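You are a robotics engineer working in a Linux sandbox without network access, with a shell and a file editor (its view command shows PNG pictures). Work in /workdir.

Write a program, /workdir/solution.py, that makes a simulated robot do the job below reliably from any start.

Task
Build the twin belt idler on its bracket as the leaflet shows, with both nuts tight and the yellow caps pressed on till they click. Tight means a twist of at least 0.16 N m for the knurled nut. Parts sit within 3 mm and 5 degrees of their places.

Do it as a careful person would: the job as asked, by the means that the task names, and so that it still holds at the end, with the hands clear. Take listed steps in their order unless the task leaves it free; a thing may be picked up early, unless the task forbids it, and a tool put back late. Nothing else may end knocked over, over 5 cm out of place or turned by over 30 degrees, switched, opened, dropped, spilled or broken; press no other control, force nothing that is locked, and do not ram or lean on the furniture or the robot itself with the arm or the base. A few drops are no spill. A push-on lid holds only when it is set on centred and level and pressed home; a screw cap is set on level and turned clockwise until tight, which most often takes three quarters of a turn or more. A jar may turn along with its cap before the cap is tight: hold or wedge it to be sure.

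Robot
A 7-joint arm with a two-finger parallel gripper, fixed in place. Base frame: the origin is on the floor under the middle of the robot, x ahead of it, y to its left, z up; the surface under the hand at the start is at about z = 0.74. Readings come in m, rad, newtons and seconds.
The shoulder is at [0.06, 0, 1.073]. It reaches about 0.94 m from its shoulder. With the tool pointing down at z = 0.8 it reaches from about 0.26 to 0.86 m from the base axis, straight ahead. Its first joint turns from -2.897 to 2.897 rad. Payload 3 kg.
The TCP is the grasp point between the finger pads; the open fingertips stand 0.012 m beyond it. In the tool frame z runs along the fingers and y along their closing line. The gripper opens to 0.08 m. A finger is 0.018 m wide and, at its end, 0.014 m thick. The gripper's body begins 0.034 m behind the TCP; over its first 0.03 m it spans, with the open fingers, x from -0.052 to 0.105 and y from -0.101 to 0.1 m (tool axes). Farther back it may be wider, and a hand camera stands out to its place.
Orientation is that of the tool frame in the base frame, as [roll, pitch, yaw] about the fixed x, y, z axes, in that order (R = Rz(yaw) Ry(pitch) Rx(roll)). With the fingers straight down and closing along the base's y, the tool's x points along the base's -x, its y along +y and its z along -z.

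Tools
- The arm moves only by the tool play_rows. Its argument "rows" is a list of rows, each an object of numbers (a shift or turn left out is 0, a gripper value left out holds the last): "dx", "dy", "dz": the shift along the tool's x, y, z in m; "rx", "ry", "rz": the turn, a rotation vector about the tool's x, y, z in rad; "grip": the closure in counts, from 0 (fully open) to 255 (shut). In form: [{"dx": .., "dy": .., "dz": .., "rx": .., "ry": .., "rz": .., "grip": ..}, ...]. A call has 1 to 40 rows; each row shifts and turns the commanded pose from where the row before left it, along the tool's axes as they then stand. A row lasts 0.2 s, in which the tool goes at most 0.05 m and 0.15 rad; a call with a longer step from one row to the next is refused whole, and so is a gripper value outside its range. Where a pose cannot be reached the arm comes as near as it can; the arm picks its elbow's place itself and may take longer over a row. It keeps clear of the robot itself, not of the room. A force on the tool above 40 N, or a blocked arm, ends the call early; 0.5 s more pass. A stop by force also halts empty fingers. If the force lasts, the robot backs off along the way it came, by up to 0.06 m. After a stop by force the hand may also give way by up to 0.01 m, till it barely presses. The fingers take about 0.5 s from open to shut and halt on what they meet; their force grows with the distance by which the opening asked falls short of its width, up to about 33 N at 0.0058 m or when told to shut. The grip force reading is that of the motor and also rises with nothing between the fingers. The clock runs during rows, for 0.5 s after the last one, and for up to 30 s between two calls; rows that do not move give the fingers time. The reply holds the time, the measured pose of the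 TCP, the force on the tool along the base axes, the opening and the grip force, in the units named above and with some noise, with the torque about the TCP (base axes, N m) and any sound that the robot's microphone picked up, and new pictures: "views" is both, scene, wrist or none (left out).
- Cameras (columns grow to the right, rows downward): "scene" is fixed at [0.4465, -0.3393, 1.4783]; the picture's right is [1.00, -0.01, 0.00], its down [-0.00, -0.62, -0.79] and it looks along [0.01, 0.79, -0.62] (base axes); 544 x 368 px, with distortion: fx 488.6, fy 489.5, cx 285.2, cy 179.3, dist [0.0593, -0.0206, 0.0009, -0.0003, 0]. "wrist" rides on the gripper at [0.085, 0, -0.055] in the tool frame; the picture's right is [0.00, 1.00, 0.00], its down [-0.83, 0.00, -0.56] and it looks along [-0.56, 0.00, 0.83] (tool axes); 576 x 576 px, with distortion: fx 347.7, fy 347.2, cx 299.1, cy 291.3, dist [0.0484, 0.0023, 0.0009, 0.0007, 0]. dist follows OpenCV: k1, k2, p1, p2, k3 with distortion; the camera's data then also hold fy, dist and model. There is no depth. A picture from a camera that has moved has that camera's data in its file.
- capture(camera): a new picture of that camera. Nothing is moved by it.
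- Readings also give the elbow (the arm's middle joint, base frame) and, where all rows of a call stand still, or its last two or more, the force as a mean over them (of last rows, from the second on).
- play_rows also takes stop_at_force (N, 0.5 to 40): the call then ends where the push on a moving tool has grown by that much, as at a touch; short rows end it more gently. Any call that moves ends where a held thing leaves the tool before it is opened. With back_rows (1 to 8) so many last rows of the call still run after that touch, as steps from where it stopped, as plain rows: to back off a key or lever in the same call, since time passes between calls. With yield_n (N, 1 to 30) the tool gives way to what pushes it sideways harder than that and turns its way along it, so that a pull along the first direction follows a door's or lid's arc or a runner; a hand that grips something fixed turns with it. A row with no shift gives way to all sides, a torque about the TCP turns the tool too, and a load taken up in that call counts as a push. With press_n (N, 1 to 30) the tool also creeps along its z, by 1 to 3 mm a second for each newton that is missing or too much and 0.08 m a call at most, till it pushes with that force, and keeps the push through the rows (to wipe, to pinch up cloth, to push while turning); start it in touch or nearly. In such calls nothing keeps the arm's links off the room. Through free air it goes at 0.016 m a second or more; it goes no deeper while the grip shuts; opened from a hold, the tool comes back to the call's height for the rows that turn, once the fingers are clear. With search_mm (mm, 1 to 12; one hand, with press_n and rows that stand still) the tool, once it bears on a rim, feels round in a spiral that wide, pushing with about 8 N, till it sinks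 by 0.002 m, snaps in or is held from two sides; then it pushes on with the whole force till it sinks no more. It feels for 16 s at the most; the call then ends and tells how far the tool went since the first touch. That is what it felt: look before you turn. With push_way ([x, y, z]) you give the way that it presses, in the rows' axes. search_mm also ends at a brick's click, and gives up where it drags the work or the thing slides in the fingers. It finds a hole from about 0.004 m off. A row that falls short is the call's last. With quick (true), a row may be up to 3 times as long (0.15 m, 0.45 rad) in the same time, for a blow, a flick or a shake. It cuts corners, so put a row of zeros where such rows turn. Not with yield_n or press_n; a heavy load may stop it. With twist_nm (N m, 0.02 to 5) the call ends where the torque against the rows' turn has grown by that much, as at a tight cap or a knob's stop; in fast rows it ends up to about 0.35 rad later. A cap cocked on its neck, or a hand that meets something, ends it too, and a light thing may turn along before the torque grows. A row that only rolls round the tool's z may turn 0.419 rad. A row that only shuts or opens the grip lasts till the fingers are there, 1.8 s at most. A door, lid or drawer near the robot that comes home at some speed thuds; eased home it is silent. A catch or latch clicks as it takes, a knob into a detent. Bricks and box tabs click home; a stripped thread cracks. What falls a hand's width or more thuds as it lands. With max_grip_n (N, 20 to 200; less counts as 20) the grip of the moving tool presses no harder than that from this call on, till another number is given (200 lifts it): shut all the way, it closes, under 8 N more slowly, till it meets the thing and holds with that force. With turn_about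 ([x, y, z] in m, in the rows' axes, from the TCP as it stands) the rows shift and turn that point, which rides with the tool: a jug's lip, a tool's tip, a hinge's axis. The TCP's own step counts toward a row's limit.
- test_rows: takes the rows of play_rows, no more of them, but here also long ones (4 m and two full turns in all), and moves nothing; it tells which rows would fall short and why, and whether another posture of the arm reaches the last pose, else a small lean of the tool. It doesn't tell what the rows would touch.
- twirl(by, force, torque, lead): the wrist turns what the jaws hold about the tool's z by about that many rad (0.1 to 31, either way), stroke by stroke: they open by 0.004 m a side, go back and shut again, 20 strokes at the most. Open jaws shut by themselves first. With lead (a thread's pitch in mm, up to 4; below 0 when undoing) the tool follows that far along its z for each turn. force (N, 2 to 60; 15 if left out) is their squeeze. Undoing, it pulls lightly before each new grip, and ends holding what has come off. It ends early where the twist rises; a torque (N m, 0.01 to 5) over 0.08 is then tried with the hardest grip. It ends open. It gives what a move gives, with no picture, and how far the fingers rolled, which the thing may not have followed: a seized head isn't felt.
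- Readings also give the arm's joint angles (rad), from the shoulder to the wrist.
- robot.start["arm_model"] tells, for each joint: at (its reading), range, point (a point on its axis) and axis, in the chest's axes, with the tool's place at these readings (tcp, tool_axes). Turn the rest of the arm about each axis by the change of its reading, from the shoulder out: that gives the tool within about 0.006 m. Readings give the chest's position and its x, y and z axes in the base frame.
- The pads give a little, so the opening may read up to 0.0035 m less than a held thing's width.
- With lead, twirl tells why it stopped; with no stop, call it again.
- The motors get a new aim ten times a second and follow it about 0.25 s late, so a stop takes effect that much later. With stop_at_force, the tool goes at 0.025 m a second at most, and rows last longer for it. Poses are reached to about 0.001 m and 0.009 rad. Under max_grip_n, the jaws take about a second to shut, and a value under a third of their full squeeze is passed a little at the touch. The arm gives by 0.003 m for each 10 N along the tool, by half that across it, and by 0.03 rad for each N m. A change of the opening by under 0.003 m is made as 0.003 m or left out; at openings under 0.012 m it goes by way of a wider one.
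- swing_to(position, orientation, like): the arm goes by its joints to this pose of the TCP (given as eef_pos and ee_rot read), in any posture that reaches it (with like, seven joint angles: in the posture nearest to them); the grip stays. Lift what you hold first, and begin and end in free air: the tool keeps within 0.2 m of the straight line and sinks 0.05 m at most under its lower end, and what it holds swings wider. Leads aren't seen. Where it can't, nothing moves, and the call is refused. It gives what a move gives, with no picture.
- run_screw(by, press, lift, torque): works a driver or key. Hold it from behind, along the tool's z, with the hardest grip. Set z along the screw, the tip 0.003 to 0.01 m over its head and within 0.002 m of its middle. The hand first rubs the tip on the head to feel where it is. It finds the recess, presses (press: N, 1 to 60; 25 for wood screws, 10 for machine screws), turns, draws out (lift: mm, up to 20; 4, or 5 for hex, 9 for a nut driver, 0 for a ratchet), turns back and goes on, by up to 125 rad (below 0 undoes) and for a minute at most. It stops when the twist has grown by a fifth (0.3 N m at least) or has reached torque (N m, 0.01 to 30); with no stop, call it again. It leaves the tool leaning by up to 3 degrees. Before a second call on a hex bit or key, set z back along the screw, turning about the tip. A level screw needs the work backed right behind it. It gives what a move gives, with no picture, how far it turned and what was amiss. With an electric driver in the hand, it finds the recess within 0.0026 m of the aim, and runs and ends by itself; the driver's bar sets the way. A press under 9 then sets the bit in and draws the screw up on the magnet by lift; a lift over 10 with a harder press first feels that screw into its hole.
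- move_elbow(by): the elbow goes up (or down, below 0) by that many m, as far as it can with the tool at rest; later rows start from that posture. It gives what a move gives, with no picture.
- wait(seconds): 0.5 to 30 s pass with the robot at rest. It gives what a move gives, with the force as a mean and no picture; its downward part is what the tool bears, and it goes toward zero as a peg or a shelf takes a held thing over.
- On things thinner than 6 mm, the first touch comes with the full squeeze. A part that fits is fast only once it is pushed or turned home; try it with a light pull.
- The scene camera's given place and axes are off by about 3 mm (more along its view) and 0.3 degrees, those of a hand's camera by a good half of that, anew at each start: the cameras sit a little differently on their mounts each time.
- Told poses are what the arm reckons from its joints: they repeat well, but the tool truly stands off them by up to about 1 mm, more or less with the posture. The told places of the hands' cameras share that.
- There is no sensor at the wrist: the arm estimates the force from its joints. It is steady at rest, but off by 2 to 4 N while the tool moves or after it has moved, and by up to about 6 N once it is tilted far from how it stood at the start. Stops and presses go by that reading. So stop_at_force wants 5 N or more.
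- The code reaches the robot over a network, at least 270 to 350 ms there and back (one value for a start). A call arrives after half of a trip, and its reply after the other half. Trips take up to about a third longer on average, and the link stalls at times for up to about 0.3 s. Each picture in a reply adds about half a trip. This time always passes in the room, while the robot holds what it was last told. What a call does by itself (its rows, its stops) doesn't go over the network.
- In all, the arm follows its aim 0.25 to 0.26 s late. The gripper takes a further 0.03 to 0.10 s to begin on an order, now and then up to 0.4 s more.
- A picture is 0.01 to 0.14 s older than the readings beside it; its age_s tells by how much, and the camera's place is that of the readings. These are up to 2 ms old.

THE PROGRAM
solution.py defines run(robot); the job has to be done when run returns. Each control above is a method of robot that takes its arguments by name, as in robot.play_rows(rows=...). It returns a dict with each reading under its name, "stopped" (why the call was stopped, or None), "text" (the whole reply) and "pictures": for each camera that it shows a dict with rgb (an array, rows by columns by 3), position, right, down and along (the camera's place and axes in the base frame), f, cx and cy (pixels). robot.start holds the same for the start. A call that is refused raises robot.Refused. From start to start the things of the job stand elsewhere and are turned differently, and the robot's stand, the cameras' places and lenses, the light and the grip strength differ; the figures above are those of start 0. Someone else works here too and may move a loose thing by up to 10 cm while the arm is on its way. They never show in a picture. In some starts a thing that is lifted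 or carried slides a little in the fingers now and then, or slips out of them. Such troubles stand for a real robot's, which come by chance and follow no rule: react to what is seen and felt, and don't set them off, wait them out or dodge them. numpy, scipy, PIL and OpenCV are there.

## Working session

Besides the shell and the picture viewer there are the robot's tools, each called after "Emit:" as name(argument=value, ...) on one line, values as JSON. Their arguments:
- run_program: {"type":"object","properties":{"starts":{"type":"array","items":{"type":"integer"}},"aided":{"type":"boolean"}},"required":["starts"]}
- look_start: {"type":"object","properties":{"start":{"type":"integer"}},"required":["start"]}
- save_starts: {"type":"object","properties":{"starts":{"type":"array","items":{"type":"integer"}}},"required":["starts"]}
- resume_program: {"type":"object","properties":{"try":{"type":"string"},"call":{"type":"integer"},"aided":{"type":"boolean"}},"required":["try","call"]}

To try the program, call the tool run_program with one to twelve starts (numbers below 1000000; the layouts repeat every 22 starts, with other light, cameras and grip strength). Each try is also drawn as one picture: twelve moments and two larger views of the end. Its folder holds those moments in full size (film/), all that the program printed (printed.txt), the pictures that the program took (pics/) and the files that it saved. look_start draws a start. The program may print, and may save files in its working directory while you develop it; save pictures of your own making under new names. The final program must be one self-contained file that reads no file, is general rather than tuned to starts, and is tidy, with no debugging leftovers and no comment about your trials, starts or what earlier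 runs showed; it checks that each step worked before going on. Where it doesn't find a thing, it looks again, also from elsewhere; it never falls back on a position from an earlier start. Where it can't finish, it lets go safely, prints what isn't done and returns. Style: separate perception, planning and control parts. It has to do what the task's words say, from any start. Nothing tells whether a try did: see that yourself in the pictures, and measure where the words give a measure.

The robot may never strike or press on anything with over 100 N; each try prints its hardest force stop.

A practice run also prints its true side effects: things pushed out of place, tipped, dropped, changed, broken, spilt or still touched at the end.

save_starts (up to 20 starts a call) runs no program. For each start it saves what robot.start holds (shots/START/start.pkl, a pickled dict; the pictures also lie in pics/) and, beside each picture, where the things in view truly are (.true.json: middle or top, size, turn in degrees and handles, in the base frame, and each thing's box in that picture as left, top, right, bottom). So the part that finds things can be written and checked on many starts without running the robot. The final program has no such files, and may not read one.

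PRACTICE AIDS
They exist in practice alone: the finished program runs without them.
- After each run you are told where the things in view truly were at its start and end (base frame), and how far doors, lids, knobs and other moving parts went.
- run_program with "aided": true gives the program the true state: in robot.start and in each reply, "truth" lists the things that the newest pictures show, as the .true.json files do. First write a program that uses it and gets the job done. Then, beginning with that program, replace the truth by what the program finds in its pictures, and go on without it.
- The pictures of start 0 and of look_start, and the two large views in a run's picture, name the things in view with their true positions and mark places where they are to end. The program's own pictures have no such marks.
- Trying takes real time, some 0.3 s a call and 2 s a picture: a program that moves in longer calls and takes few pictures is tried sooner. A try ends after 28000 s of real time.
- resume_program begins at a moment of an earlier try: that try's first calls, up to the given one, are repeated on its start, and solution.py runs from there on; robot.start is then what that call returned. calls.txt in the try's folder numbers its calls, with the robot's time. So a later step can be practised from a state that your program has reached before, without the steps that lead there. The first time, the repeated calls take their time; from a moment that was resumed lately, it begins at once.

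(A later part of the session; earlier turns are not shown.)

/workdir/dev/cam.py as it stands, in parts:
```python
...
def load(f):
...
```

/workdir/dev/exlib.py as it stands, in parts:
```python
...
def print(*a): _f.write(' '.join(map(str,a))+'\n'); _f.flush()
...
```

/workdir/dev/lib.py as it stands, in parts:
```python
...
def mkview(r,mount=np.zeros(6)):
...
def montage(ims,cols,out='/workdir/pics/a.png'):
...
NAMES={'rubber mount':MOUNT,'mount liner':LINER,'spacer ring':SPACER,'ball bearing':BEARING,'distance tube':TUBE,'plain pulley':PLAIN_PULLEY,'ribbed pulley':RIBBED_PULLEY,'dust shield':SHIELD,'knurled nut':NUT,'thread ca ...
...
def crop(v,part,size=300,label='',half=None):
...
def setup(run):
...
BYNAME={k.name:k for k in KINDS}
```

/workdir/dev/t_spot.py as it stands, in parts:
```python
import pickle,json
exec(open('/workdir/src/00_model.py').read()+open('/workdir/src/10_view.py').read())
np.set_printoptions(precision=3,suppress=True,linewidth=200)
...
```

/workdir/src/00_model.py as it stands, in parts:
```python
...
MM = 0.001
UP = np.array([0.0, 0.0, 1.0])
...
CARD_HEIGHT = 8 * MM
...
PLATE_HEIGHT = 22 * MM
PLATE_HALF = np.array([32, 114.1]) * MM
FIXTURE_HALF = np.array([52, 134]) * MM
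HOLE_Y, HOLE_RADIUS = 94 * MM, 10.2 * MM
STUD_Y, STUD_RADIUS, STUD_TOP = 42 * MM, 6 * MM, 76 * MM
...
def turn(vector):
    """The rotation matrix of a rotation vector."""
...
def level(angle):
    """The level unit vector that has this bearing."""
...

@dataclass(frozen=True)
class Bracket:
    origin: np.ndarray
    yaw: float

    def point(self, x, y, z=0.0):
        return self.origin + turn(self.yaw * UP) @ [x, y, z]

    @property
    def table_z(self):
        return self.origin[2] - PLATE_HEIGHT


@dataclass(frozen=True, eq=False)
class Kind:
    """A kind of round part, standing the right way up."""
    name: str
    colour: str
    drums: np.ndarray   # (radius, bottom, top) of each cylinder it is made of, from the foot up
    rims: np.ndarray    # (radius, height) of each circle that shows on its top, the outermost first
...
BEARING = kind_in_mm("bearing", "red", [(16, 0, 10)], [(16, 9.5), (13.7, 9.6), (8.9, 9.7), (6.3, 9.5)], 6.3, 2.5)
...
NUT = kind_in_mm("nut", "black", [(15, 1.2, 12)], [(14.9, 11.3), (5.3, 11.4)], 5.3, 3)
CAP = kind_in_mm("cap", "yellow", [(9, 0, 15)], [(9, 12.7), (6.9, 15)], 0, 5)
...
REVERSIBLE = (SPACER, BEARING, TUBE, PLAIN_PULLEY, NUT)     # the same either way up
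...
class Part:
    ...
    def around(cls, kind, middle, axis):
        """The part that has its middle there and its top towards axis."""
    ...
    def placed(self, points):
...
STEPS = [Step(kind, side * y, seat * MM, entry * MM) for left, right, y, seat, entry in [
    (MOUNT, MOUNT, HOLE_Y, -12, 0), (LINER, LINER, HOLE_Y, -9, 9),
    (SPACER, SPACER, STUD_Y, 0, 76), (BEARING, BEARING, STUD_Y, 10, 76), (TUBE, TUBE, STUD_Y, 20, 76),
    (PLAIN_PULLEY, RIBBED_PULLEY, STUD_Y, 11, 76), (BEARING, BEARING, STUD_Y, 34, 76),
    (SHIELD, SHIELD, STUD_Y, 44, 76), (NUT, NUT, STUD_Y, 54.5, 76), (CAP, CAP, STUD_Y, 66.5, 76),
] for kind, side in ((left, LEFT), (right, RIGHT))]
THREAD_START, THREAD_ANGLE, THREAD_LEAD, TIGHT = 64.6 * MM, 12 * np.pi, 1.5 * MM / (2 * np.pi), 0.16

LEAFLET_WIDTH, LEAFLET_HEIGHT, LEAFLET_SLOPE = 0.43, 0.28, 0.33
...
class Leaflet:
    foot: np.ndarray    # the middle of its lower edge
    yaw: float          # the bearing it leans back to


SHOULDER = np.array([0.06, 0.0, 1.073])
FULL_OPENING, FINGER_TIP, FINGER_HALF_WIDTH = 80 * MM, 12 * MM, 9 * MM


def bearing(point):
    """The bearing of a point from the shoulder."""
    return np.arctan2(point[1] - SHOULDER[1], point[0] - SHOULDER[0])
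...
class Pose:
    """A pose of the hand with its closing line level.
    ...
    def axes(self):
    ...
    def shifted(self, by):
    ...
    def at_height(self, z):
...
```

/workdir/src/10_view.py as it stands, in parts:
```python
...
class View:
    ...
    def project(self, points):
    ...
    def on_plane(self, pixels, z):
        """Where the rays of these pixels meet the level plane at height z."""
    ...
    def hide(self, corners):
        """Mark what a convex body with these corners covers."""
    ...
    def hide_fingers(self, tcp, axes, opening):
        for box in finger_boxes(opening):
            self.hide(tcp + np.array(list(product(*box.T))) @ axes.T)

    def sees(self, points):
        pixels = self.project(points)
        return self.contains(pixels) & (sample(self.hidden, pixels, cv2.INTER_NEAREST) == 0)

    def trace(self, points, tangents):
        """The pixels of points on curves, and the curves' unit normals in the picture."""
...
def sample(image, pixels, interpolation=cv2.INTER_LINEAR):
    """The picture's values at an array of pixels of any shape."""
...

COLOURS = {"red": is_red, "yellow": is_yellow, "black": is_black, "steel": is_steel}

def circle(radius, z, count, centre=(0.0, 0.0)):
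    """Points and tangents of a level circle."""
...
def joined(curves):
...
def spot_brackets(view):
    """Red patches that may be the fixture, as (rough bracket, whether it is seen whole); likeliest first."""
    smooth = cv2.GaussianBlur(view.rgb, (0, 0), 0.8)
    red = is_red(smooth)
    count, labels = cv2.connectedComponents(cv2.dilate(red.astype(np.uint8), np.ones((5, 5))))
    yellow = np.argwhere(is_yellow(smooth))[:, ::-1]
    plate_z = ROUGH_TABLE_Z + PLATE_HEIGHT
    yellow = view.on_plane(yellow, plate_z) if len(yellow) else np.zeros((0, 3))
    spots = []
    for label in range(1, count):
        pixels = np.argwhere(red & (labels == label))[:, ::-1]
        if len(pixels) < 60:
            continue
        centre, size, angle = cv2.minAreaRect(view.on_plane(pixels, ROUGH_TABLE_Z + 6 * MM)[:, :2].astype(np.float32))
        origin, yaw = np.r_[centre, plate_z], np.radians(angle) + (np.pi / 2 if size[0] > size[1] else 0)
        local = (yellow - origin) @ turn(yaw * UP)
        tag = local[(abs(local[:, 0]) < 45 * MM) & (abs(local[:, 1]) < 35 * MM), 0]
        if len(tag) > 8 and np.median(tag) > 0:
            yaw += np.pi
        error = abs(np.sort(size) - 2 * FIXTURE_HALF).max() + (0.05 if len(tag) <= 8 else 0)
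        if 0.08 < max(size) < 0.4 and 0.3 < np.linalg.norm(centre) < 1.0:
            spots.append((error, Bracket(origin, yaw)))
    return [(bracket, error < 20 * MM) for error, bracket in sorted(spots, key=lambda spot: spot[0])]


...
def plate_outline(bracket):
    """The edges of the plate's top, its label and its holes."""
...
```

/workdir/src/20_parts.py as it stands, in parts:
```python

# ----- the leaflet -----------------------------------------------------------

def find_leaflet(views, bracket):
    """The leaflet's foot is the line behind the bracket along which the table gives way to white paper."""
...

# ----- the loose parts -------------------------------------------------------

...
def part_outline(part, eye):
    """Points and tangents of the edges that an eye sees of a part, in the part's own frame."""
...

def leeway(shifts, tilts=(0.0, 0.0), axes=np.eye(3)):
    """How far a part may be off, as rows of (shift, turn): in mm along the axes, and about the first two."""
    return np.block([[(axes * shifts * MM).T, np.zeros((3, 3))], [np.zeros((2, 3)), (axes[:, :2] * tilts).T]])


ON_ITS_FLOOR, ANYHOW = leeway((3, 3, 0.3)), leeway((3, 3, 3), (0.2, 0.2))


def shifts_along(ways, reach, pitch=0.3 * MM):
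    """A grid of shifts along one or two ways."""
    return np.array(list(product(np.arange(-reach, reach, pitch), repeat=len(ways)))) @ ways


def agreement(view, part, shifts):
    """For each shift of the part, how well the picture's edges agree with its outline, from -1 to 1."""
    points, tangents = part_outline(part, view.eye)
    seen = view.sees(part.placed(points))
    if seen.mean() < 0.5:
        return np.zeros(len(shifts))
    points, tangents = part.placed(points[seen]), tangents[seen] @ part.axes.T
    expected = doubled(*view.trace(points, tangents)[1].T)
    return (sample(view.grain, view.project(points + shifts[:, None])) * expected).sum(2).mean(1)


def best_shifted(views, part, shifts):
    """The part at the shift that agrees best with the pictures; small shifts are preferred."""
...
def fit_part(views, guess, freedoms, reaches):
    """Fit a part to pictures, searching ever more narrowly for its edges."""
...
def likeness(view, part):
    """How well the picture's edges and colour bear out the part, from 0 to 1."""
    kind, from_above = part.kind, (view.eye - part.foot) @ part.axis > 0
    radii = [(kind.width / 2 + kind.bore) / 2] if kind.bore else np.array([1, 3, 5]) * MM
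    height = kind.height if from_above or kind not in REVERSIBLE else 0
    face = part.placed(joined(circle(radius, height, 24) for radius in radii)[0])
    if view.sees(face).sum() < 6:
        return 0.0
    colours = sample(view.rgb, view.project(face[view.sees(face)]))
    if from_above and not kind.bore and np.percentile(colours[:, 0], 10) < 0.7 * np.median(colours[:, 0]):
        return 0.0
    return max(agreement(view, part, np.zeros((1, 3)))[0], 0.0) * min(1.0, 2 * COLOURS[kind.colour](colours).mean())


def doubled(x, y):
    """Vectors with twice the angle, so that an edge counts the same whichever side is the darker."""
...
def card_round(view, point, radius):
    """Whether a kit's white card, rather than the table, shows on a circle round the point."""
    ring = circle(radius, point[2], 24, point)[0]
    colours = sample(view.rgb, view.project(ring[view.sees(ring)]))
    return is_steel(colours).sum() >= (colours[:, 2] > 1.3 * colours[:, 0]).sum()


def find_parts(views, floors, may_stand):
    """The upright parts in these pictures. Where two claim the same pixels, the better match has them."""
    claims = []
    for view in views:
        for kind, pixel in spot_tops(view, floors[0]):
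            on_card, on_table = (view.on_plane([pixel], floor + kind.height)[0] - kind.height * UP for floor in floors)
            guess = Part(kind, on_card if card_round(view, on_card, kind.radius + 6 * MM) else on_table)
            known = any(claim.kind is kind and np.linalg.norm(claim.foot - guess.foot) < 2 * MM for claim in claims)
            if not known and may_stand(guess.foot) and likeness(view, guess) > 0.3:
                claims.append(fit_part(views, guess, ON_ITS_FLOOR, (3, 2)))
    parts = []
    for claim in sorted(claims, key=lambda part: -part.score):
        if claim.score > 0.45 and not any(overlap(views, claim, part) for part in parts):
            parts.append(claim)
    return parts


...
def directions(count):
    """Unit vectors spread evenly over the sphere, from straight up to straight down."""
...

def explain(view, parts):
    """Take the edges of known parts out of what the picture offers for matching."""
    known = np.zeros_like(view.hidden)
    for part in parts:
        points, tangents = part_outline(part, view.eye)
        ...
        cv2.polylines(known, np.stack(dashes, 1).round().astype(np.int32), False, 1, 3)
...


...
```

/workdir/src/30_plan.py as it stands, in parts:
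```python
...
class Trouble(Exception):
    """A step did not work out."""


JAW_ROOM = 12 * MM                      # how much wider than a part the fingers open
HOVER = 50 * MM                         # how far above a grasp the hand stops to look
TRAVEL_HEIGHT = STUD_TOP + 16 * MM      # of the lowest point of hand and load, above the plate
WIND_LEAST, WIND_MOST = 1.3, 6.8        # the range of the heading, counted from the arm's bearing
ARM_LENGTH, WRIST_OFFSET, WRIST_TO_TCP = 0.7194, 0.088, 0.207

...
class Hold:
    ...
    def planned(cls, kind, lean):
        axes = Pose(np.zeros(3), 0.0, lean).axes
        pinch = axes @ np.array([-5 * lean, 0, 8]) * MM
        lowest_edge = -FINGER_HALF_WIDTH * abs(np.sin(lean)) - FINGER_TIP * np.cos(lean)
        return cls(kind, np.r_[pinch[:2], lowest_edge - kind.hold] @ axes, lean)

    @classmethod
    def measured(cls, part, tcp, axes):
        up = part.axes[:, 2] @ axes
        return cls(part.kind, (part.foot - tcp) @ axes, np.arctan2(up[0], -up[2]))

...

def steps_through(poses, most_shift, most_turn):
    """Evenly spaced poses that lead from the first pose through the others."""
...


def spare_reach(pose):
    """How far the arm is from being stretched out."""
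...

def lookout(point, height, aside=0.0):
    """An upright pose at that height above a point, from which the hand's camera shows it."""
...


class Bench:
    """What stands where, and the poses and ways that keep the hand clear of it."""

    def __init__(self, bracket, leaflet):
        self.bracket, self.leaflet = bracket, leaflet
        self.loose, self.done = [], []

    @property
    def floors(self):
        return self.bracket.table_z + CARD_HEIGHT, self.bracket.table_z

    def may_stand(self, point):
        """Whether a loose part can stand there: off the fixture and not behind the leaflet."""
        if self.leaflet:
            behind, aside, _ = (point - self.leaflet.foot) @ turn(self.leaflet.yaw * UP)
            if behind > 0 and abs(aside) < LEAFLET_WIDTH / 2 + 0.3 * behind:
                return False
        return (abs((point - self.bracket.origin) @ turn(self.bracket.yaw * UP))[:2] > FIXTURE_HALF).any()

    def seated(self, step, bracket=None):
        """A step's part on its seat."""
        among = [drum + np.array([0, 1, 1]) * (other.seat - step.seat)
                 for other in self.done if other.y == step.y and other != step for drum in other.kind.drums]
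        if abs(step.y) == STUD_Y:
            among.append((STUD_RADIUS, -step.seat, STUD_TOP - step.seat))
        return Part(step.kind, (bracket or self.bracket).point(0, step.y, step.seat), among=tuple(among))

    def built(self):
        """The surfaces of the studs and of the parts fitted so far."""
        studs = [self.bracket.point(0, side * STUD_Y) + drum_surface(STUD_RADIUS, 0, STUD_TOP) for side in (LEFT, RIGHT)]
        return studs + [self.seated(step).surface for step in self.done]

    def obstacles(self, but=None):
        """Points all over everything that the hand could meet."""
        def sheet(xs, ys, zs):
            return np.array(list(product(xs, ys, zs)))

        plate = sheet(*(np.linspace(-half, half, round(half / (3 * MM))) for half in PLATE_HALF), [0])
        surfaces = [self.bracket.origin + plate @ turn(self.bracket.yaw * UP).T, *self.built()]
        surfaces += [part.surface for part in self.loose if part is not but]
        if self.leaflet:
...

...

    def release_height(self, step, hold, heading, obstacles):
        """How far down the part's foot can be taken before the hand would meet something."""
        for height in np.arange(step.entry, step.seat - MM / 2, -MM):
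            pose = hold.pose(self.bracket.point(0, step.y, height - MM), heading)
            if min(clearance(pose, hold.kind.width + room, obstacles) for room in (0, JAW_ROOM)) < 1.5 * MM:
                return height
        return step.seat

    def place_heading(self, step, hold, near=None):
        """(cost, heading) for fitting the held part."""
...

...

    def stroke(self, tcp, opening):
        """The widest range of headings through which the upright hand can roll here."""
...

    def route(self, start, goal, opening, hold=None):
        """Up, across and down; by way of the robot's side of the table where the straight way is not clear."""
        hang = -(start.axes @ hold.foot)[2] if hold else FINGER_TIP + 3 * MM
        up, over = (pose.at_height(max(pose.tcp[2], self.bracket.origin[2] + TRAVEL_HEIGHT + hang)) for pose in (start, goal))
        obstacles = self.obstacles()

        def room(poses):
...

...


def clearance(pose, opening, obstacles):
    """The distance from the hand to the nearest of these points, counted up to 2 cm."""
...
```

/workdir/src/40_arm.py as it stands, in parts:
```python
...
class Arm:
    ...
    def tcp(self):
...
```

```bash
cd /workdir && cp -r src src_bak1 && python3 - <<'E'
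import re
def sub(f, a, b, n=1):
    s=open(f).read(); assert s.count(a)>=1, (f,a); open(f,'w').write(s.replace(a,b) if n==0 else s.replace(a,b,n))
M,V,P,L,A='src/00_model.py','src/10_view.py','src/20_parts.py','src/30_plan.py','src/40_arm.py'
# ---- model
sub(M,'''FIXTURE_HALF = np.array([52, 134]) * MM
''','''FIXTURE_HEIGHT = 6 * MM
FIXTURE_HALF = np.array([52, 134]) * MM
''')
sub(M,'''    yaw: float          # the bearing it leans back to
''','''    yaw: float          # the bearing it leans back to

    @cached_property
    def surface(self):
        half = LEAFLET_WIDTH / 2 + 10 * MM
        paper = lattice([0.0], np.arange(-half, half, 8 * MM), np.arange(0, LEAFLET_HEIGHT, 8 * MM))
        paper[:, 0] += LEAFLET_SLOPE * paper[:, 2]
        return self.foot + paper @ turn(self.yaw * UP).T
''')
sub(M,'''@dataclass(frozen=True)
class Bracket:''','''def lattice(*ticks):
    """All the points that have these coordinates."""
    return np.stack(np.meshgrid(*ticks, indexing="ij"), -1).reshape(-1, len(ticks))


@dataclass(frozen=True)
class Bracket:''')
sub(M,'''        return self.origin[2] - PLATE_HEIGHT
''','''        return self.origin[2] - PLATE_HEIGHT

    @cached_property
    def surface(self):
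        """Points all over the tops of the plate and of the fixture under it."""
        tops = [lattice(*(np.linspace(-half, half, round(half / (3 * MM))) for half in halves), [z])
                for halves, z in ((PLATE_HALF, 0.0), (FIXTURE_HALF, FIXTURE_HEIGHT - PLATE_HEIGHT))]
        return self.origin + np.vstack(tops) @ turn(self.yaw * UP).T
''')
sub(M,'''    @property
    def surface(self):
        return self.placed(self.kind.surface)
''','''    @property
    def surface(self):
        return self.placed(self.kind.surface)

    @property
    def lowest(self):
        return self.surface[:, 2].min()
''')
sub(M,'''THREAD_START, THREAD_ANGLE, THREAD_LEAD, TIGHT = 64.6 * MM, 12 * np.pi, 1.5 * MM / (2 * np.pi), 0.16
''','''UNFASTENED = {NUT: 65.1 * MM, CAP: 70 * MM}     # heights of their feet when they are just set on
THREAD_ANGLE = 12 * np.pi                       # from there to the nut's seat
THREAD_LEAD = 1.5 * MM / (2 * np.pi)
TIGHT = 0.16                                    # N m
''')
# ---- view
sub(V,'''self.hide(tcp + np.array(list(product(*box.T))) @ axes.T)''','''self.hide(tcp + lattice(*box.T) @ axes.T)''')
sub(V,'''ROUGH_TABLE_Z + 6 * MM)[:, :2].astype(np.float32))''','''ROUGH_TABLE_Z + FIXTURE_HEIGHT)[:, :2].astype(np.float32))''')
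sub(V,'''COLOURS = {''','''def is_table(rgb):
    return rgb[..., 2] > 1.3 * rgb[..., 0]


COLOURS = {''')
sub(V,'''    def sees(self, points):''','''    def explain(self, points, tangents):
        """Take known edges out of what the picture offers for matching."""
        dashes = np.stack([self.project(points + end * tangents) for end in (-2.5 * MM, 2.5 * MM)], 1)
        self.grain[cv2.polylines(np.zeros_like(self.hidden), dashes.round().astype(np.int32), False, 1, 3) > 0] = 0

    def sees(self, points):''')
# ---- parts
sub(P,'''# ----- the leaflet -----------------------------------------------------------''','''# ----- the leaflet and the cards ---------------------------------------------''')
sub(P,'''# ----- the loose parts ---''','''def find_cards(views, bracket):
    """Points all over the kits' cards: the places at their height where no picture shows the table."""
    ticks = np.arange(-0.55, 0.55, 6 * MM)
    grid = bracket.point(0, 0, CARD_HEIGHT - PLATE_HEIGHT) + lattice(ticks, ticks, [0.0]).reshape(len(ticks), -1, 3)
    seen = np.array([view.sees(grid) for view in views])
    table = np.array([is_table(sample(cv2.blur(view.rgb, (3, 3)), view.project(grid))) for view in views])
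    raised = (seen.any(0) & ~(seen & table).any(0)).astype(np.uint8)
    return grid[cv2.morphologyEx(raised, cv2.MORPH_OPEN, np.ones((3, 3))) > 0]


# ----- the loose parts ---''')
sub(P,'''np.array(list(product(np.arange(-reach, reach, pitch), repeat=len(ways)))) @ ways''','''lattice(*[np.arange(-reach, reach, pitch)] * len(ways)) @ ways''')
sub(P,'''"""A grid of shifts along one or two ways."""''','''"""A grid of shifts along these ways."""''')
sub(P,'''ON_ITS_FLOOR, ANYHOW = leeway((3, 3, 0.3)), leeway((3, 3, 3), (0.2, 0.2))
''','''ON_ITS_FLOOR, ON_ITS_STUD, ANYHOW = leeway((3, 3, 0.3)), leeway((0.5, 0.5, 2)), leeway((3, 3, 3), (0.2, 0.2))
LEVEL_WAYS = np.eye(3)[:2]
''')
sub(P,'''(colours[:, 2] > 1.3 * colours[:, 0]).sum()''','''is_table(colours).sum()''')
sub(P,'''    face = part.placed(joined(circle(radius, height, 24) for radius in radii)[0])
''','''    face = part.placed(joined(circle(radius, height, 24) for radius in radii)[0])
    if part.tilt > 1 and kind is not BEARING:
        face = part.surface
''')
sub(P,'''    if from_above and not kind.bore and np.percentile''','''    if part.tilt < 1 and not kind.bore and np.percentile''')
s=open(P).read(); s=s[:s.index('def explain(view, parts):')]
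s+='''def ways_to_lie(kind):
    """The directions that a part's axis may have."""
    return [axis for axis in directions(140) if axis[2] > -0.1 or kind not in REVERSIBLE]


def spot_strays(view, kind, point):
    """Ways for a part to lie near the point and at its height, matched tile by tile against the picture."""
    tile, guesses = 96, []
    grain, colour = cv2.GaussianBlur(view.grain, (0, 0), 1.0), COLOURS[kind.colour](view.rgb).astype(np.float32)
    for centre in product(*(range(tile // 2, size, tile) for size in view.rgb.shape[1::-1])):
        middle = view.on_plane([centre], point[2])[0]
        if np.linalg.norm(middle - point) > 0.22:
            continue
        half = int(abs(view.project(middle + kind.radius * np.array(directions(20))) - centre).max() * 1.6) + 2
        window = np.dstack(np.meshgrid(*[np.arange(tile + 2 * half) - tile // 2 - half] * 2)) + centre
        patch = sample(grain, window) * (sample(view.hidden, window) == 0)[..., None]
        coloured = np.minimum(1, 8 * cv2.blur(sample(colour, window), (half, half))[half:-half, half:-half])
        in_tile = []
        for axis in ways_to_lie(kind) if coloured.max() > 0.5 else ():
            part = Part.around(kind, middle, axis)
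            pixels, normals = view.trace(*placed_outline(part, view.eye))
            stencil = np.zeros((2 * half + 1, 2 * half + 1, 2), np.float32)
            cells = np.clip((pixels - centre).round().astype(int) + half, 0, 2 * half)
            np.add.at(stencil, tuple(cells.T[::-1]), doubled(*normals.T) / len(pixels))
            _, score, _, peak = cv2.minMaxLoc(cv2.matchTemplate(patch, stencil, cv2.TM_CCORR) * coloured)
            found = view.on_plane([window[peak[1] + half, peak[0] + half]], point[2])[0]
            in_tile.append(replace(Part.around(kind, found, axis), score=score))
        guesses += likeliest(in_tile, 8)
    return likeliest(guesses, 32)


def find_stray(views, kind, point, may_lie):
    """The best match in the pictures for a part near a point of the table that may lie in any way, on anything."""
    def fitted(guesses):
        fits = [fit_part(views, fit_part(views, guess, ANYHOW, (3,)), ANYHOW, (2, 2)) for guess in guesses]
        return [part for part in fits if part.looks > 1 and may_lie(part)]

    def evidence(part):
        return (part.score - 0.3) * sum(view.sees(placed_outline(part, view.eye)[0]).sum() for view in views)

    guesses = []
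    for view in views:
        for guess in spot_strays(view, kind, point + 20 * MM * UP):
            ray = view.eye - guess.middle
            guesses.append(best_shifted(views, guess, np.outer(np.arange(-17, 65, 1.5) * MM, ray / ray[2])))
    fits = fitted(likeliest(filter(may_lie, guesses), 10))
    if not fits:
        return None
    middle, shifts = max(fits, key=evidence).middle, shifts_along(np.eye(3), 9 * MM, 1.5 * MM)
    turned = [best_shifted(views, Part.around(kind, middle, axis), shifts) for axis in ways_to_lie(kind)]
    return max(fits + fitted(turned[:1] + sorted(turned[1:], key=evidence)[-6:]), key=evidence)
'''
open(P,'w').write(s)
sub(P,'''def leeway(''','''def placed_outline(part, eye):
    points, tangents = part_outline(part, eye)
    return part.placed(points), tangents @ part.axes.T


def leeway(''')
sub(P,'''    points, tangents = part_outline(part, view.eye)
    seen = view.sees(part.placed(points))
    if seen.mean() < 0.5:
        return np.zeros(len(shifts))
    points, tangents = part.placed(points[seen]), tangents[seen] @ part.axes.T
    expected = doubled(*view.trace(points, tangents)[1].T)
    return (sample(view.grain, view.project(points + shifts[:, None])) * expected).sum(2).mean(1)
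''','''    points, tangents = placed_outline(part, view.eye)
    seen = view.sees(points)
    if seen.mean() < 0.5:
        return np.zeros(len(shifts))
    expected = doubled(*view.trace(points[seen], tangents[seen])[1].T)
    return (sample(view.grain, view.project(points[seen] + shifts[:, None])) * expected).sum(2).mean(1)


def likeliest(parts, count=None):
    return sorted(parts, key=lambda part: -part.score)[:count]
''')
sub(P,'''sorted(claims, key=lambda part: -part.score):''','''likeliest(claims):''')
# ---- plan
sub(L,'''    """A step did not work out."""
''','''    """A step did not work out; it may on another go."""


class Impasse(Exception):
    """The job cannot go on."""
''')
sub(L,'''ARM_LENGTH, WRIST''','''LEANS = -0.5, 0.95                      # the range of the lean with the fingers at the table
ARM_LENGTH, WRIST''')
sub(L,'''@dataclass(frozen=True)
class Hold:''','''def pinch_point(lean):
    """The point between the pads, near their lower corner, at which parts are gripped; in the tool's frame."""
    return np.array([-5 * lean, 0, 8]) * MM


def finger_depth(lean):
    """How far the fingers' lowest edge is below the TCP."""
    return FINGER_HALF_WIDTH * abs(np.sin(lean)) + FINGER_TIP * np.cos(lean)


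def easy_wind(lean):
    """The heading, counted from the arm's bearing, that has the wrist on the robot's side."""
    return 2 * np.pi if lean > 0.15 else np.pi


@dataclass(frozen=True)
class Hold:''')
sub(L,'''        pinch = axes @ np.array([-5 * lean, 0, 8]) * MM
        lowest_edge = -FINGER_HALF_WIDTH * abs(np.sin(lean)) - FINGER_TIP * np.cos(lean)
        return cls(kind, np.r_[pinch[:2], lowest_edge - kind.hold] @ axes, lean)
''','''        return cls(kind, np.r_[(axes @ pinch_point(lean))[:2], -finger_depth(lean) - kind.hold] @ axes, lean)
''')
sub(L,'''up = part.axes[:, 2] @ axes''','''up = part.axis @ axes''')
sub(L,'''def steps_through(''','''def hang(pose, hold):
    """How far the lowest point of the fingers and their load is below the TCP."""
    return max(finger_depth(pose.lean), pose.tcp[2] - hold.part(pose.tcp, pose.axes).lowest if hold else 0.0)


def steps_through(''')
s=open(L).read()
i=s.index('def clearance('); clear=s[i:]; s=s[:i].rstrip()+'\n'
s=s.replace('def lookout(',clear+'''

def crowding(pose, kind, obstacles):
    """A cost that grows as the hand, open round such a part, gets near to things; infinite where it cannot be."""
    room = clearance(pose, kind.width + JAW_ROOM, obstacles) if spare_reach(pose) > 12 * MM else 0.0
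    return max(0.0, 2 - room / (4 * MM)) ** 2 if room > MM else np.inf


def lookout(''')
a,b=s.index('class Bench:'),s.index('    def seated(self')
s=s[:a]+'''class Bench:
    """What stands where, and the poses and ways that keep the hand clear of it."""

    def __init__(self, bracket, leaflet):
        self.bracket, self.leaflet, self.cards = bracket, leaflet, np.zeros((0, 3))
        self.loose, self.done = [], []

    @property
    def floors(self):
        return self.bracket.table_z + CARD_HEIGHT, self.bracket.table_z

    def place(self, distance, angle):
        """The point of the table at this distance from the shoulder and this angle from the bracket."""
        return np.r_[SHOULDER[:2], self.bracket.table_z] + distance * level(bearing(self.bracket.origin) + angle)

    def lacks(self, kind):
        needed = sum(step.kind is kind for step in STEPS if step not in self.done)
        return sum(part.kind is kind for part in self.loose) < needed

    def may_stand(self, points):
        """Whether these points are off the fixture and not behind the leaflet."""
        free = (abs((points - self.bracket.origin) @ turn(self.bracket.yaw * UP))[..., :2] > FIXTURE_HALF).any(-1)
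        if self.leaflet:
            behind, aside, _ = ((points - self.leaflet.foot) @ turn(self.leaflet.yaw * UP)).T
            free &= (behind < 0) | (abs(aside) > LEAFLET_WIDTH / 2 + 0.3 * behind)
        return free

    def may_lie(self, part):
        """Whether a stray part would be on top of whatever else is there."""
        offsets = self.obstacles(over=-np.inf) - part.middle
        buried = (np.linalg.norm(offsets[:, :2], axis=1) < 4.5 * MM) & (offsets[:, 2] > -2 * MM)
        return part.lowest > self.bracket.table_z - 3 * MM and not buried.any()

    def standing(self, part):
        """The part set true on the table or a card, if that is how it stands."""
        for floor in self.floors:
            if part.tilt < 0.12 and abs(part.foot[2] - floor) < 2.5 * MM and self.may_stand(part.foot):
                return Part(part.kind, np.r_[part.middle[:2], floor])
        return None

'''+s[b:]
a,b=s.index('    def obstacles(self'),s.index('    def release_height(')
s=s[:a]+'''    def obstacles(self, over=None):
        """Points all over what the hand could meet above this height, which is the cards' unless it is given."""
        surfaces = [self.bracket.surface, self.cards, *self.built(), *(part.surface for part in self.loose)]
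        if self.leaflet:
            surfaces.append(self.leaflet.surface - 4 * MM * level(self.leaflet.yaw))
        points = np.vstack(surfaces).astype(np.float32)
        return points[points[:, 2] > (self.floors[0] if over is None else over) + 3 * MM]

    def best_heading(self, hold, feet, obstacles):
        """(cost, heading) of the best way to hold the part at all these places."""
        towards = bearing(feet[0])
        best = np.inf, towards + easy_wind(hold.lean)
        for swing in sorted(np.arange(-60, 61) * 0.1, key=abs):
            cost, wind = abs(swing), easy_wind(hold.lean) + swing
            if cost < best[0] and WIND_LEAST < wind < WIND_MOST:
                cost += sum(crowding(hold.pose(foot, towards + wind), hold.kind, obstacles) for foot in feet)
                best = min(best, (cost, towards + wind))
        return best

'''+s[b:]
a,b=s.index('    def place_heading('),s.index('    def stroke(')
s=s[:a]+'''    def place_heading(self, step, hold):
        """(cost, heading) for fitting the held part."""
        lowest = step.seat if abs(step.y) == HOLE_Y else max(step.seat, 42 * MM)
        feet = [self.bracket.point(0, step.y, z) for z in (lowest + 9 * MM, step.entry + 15 * MM)]
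        return self.best_heading(hold, feet, self.obstacles())

    def grasp(self, part, step):
        """The pose in which to grip a standing part so that it can also be fitted, if there is one."""
        obstacles, best = self.obstacles(over=part.foot[2]), (np.inf, None)
        leans = (0.6, 0.7, 0.45, 0.3, 0.0) if abs(step.y) == HOLE_Y else (0.0, 0.25, 0.4, 0.55, 0.7)
        for rank, lean in enumerate(leans):
            if 2 * rank < best[0]:
                hold = Hold.planned(part.kind, lean)
                cost, heading = self.best_heading(hold, [part.foot, part.foot + HOVER * UP], obstacles)
                cost += 2 * rank + self.place_heading(step, hold)[0]
                if cost < best[0]:
                    best = cost, hold.pose(part.foot, heading)
        return best[1]

    def rescue(self, part):
        """The pose in which to grip a stray part so that leaning the hand sets it most nearly upright, if any."""
        obstacles, best = np.vstack([self.obstacles(over=part.lowest), part.surface]), (np.inf, None)
        waist = part.placed((part.kind.hold + part.kind.height) / 2 * UP)
        for wind, lean in product(np.arange(WIND_LEAST, WIND_MOST, 0.1), np.linspace(*LEANS, 11)):
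            pose = Pose(waist, bearing(waist) + wind, lean)
            askew = abs(part.axis @ pose.axes[:, 1])
            if askew < 0.3:
                pose = pose.shifted(-pose.axes @ pinch_point(lean))
                pose = pose.at_height(max(pose.tcp[2], part.lowest + 2 * MM + finger_depth(lean)))
                upright = Hold.measured(part, pose.tcp, pose.axes).lean
                cost = 12 * abs(upright - np.clip(upright, *LEANS)) + 6 * askew + abs(lean) + abs(upright)
                cost += 0.2 * abs(wind - easy_wind(lean))
                if cost < best[0]:
                    cost += sum(crowding(pose.shifted(z * UP), part.kind, obstacles) for z in (0, HOVER))
                    best = min(best, (cost, pose), key=lambda option: option[0])
        return best[1]

    def parking(self, hold):
        """The pose that sets a held part down on the free table before the bracket, as nearly upright as may be."""
        obstacles = self.obstacles(over=self.bracket.table_z)
        before = np.linalg.norm((self.bracket.origin - SHOULDER)[:2]) - 0.13
        spot = max((self.place(before, angle) for angle in np.arange(-0.2, 0.21, 0.05)),
                   key=lambda point: np.linalg.norm(obstacles - point, axis=1).min())
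        lean = np.clip(hold.lean, *LEANS)
        pose = Pose(spot, bearing(spot) + easy_wind(lean), lean)
        return pose.shifted((hang(pose, hold) + 0.5 * MM) * UP)

'''+s[b:]
s=s.replace('''        hang = -(start.axes @ hold.foot)[2] if hold else FINGER_TIP + 3 * MM
        up, over = (pose.at_height(max(pose.tcp[2], self.bracket.origin[2] + TRAVEL_HEIGHT + hang)) for pose in (start, goal))
        obstacles = self.obstacles()
''','''        up, over, obstacles = self.raised(start, hold), self.raised(goal, hold), self.obstacles()
''').replace('''    def route(self''','''    def raised(self, pose, hold=None):
        """The pose lifted so that the hand and its load are above the studs."""
        return pose.at_height(max(pose.tcp[2], self.bracket.origin[2] + TRAVEL_HEIGHT + hang(pose, hold)))

    def route(self''').replace("STUD_TOP + 16 * MM ","STUD_TOP + 18 * MM ").replace('''                return height
        return step.seat
''','''                return height
        return lowest
''').replace('''        for height in np.arange(step.entry, step.seat - MM / 2, -MM):''','''        lowest = UNFASTENED.get(step.kind, step.seat)
        for height in np.arange(step.entry, lowest - MM / 2, -MM):''')
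open(L,'w').write(s)
E
cat > dev/t_stray.py <<'E'
from lib import *
from multiprocessing import Pool
cv2.setNumThreads(1)
def one(s):
    run='021_start%d'%s; L,m,b=setup(run); D=[r for r in L if r.get('tags',{}).get('kind')=='drop']; ims=[]; out=''
    W=[mkview(r,m) for r in L[1:14] if 'wrist' in r.get('pictures',{}) and 'tags' not in r][:9]; W=[W[0]]+W[5:9]
    B=Bench(b,find_leaflet(W,b)); c=find_cards(W,b); B.cards=c[B.may_stand(c)]
    B.loose=[Part(BYNAME[n],f) for n,f in pickle.load(open('runs/%s/loose.pkl'%run,'rb'))]
    H=[r['tags'] for r in L if r.get('tags',{}).get('kind')=='hover']
    for i in range(0,len(D),3):
        k=BYNAME[D[i]['tags']['name']]; h=[t for t in H if t['name']==k.name][-1]
        B.loose=[p for p in B.loose if np.linalg.norm(p.foot-h['foot'])>.006 or p.kind is not k]
        V=[mkview(r,m) for r in D[i:i+3]]; t0=time.process_time()
        for v in V:
            v.explain(*joined([plate_outline(b)]+[placed_outline(p,v.eye) for p in B.loose]))
            S=B.leaflet.surface; v.hide(S[S[:,2]>b.table_z+.04])
        p=find_stray(V,k,np.r_[D[i]['tags']['at'][:2],b.table_z],B.may_lie); dt=time.process_time()-t0
        T=[t for r in D[i:i+3] for t in r['truth'] if NAMES.get(t['name']) is k and not any(q.kind is k and np.linalg.norm(q.middle-t['centre'])<.007 for q in B.loose)]
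        tr='true %s tilt %s'%(T[0]['centre'],T[0]['tilt']) if T else 'no truth'
        if p is None: out+='%d %s none %s\n'%(s,k.name,tr); continue
        err=np.linalg.norm(p.middle-T[0]['centre'])*1e3 if T else -1
        if p.score<.6 or p.tilt>.08 or err>1.5: out+='%d %-13s %.1fs score %.2f n%d tilt %3.0f err %.1f %s\n'%(s,k.name,dt,p.score,p.looks,np.degrees(p.tilt),err,tr)
        ims.append(crop(V[1],p,170,'%d %s %.2f'%(s,k.name[-6:],p.score)))
        if p.score>.45: B.loose.append(p)
    return out,ims
with Pool(2) as P: R=P.map(one,(1,2,3,5,6,7))
print(''.join(r[0] for r in R)); montage(sum((r[1] for r in R),[]),9)
E
time OMP_NUM_THREADS=1 OPENBLAS_NUM_THREADS=1 python3 dev/t_stray.py
```

```text
Traceback (most recent call last):
  File "/workdir/dev/t_stray.py", line 1, in <module>
    from lib import *
  File "/workdir/dev/lib.py", line 3, in <module>
    exec(compile(''.join(open(f).read() for f in sorted(glob.glob('/workdir/src/*.py'))),'/workdir/solution.py','exec'))
    ~~~~^^^^^^^^^^^^^^^^^^^^^^^^^^^^^^^^^^^^^^^^^^^^^^^^^^^^^^^^^^^^^^^^^^^^^^^^^^^^^^^^^^^^^^^^^^^^^^^^^^^^^^^^^^^^^^^^
  File "/workdir/solution.py", line 1410, in <module>
NameError: name 'THREAD_START' is not defined. Did you mean: 'THREAD_LEAD'?

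real	0m0.451s
user	0m0.342s
sys	0m0.042s
```

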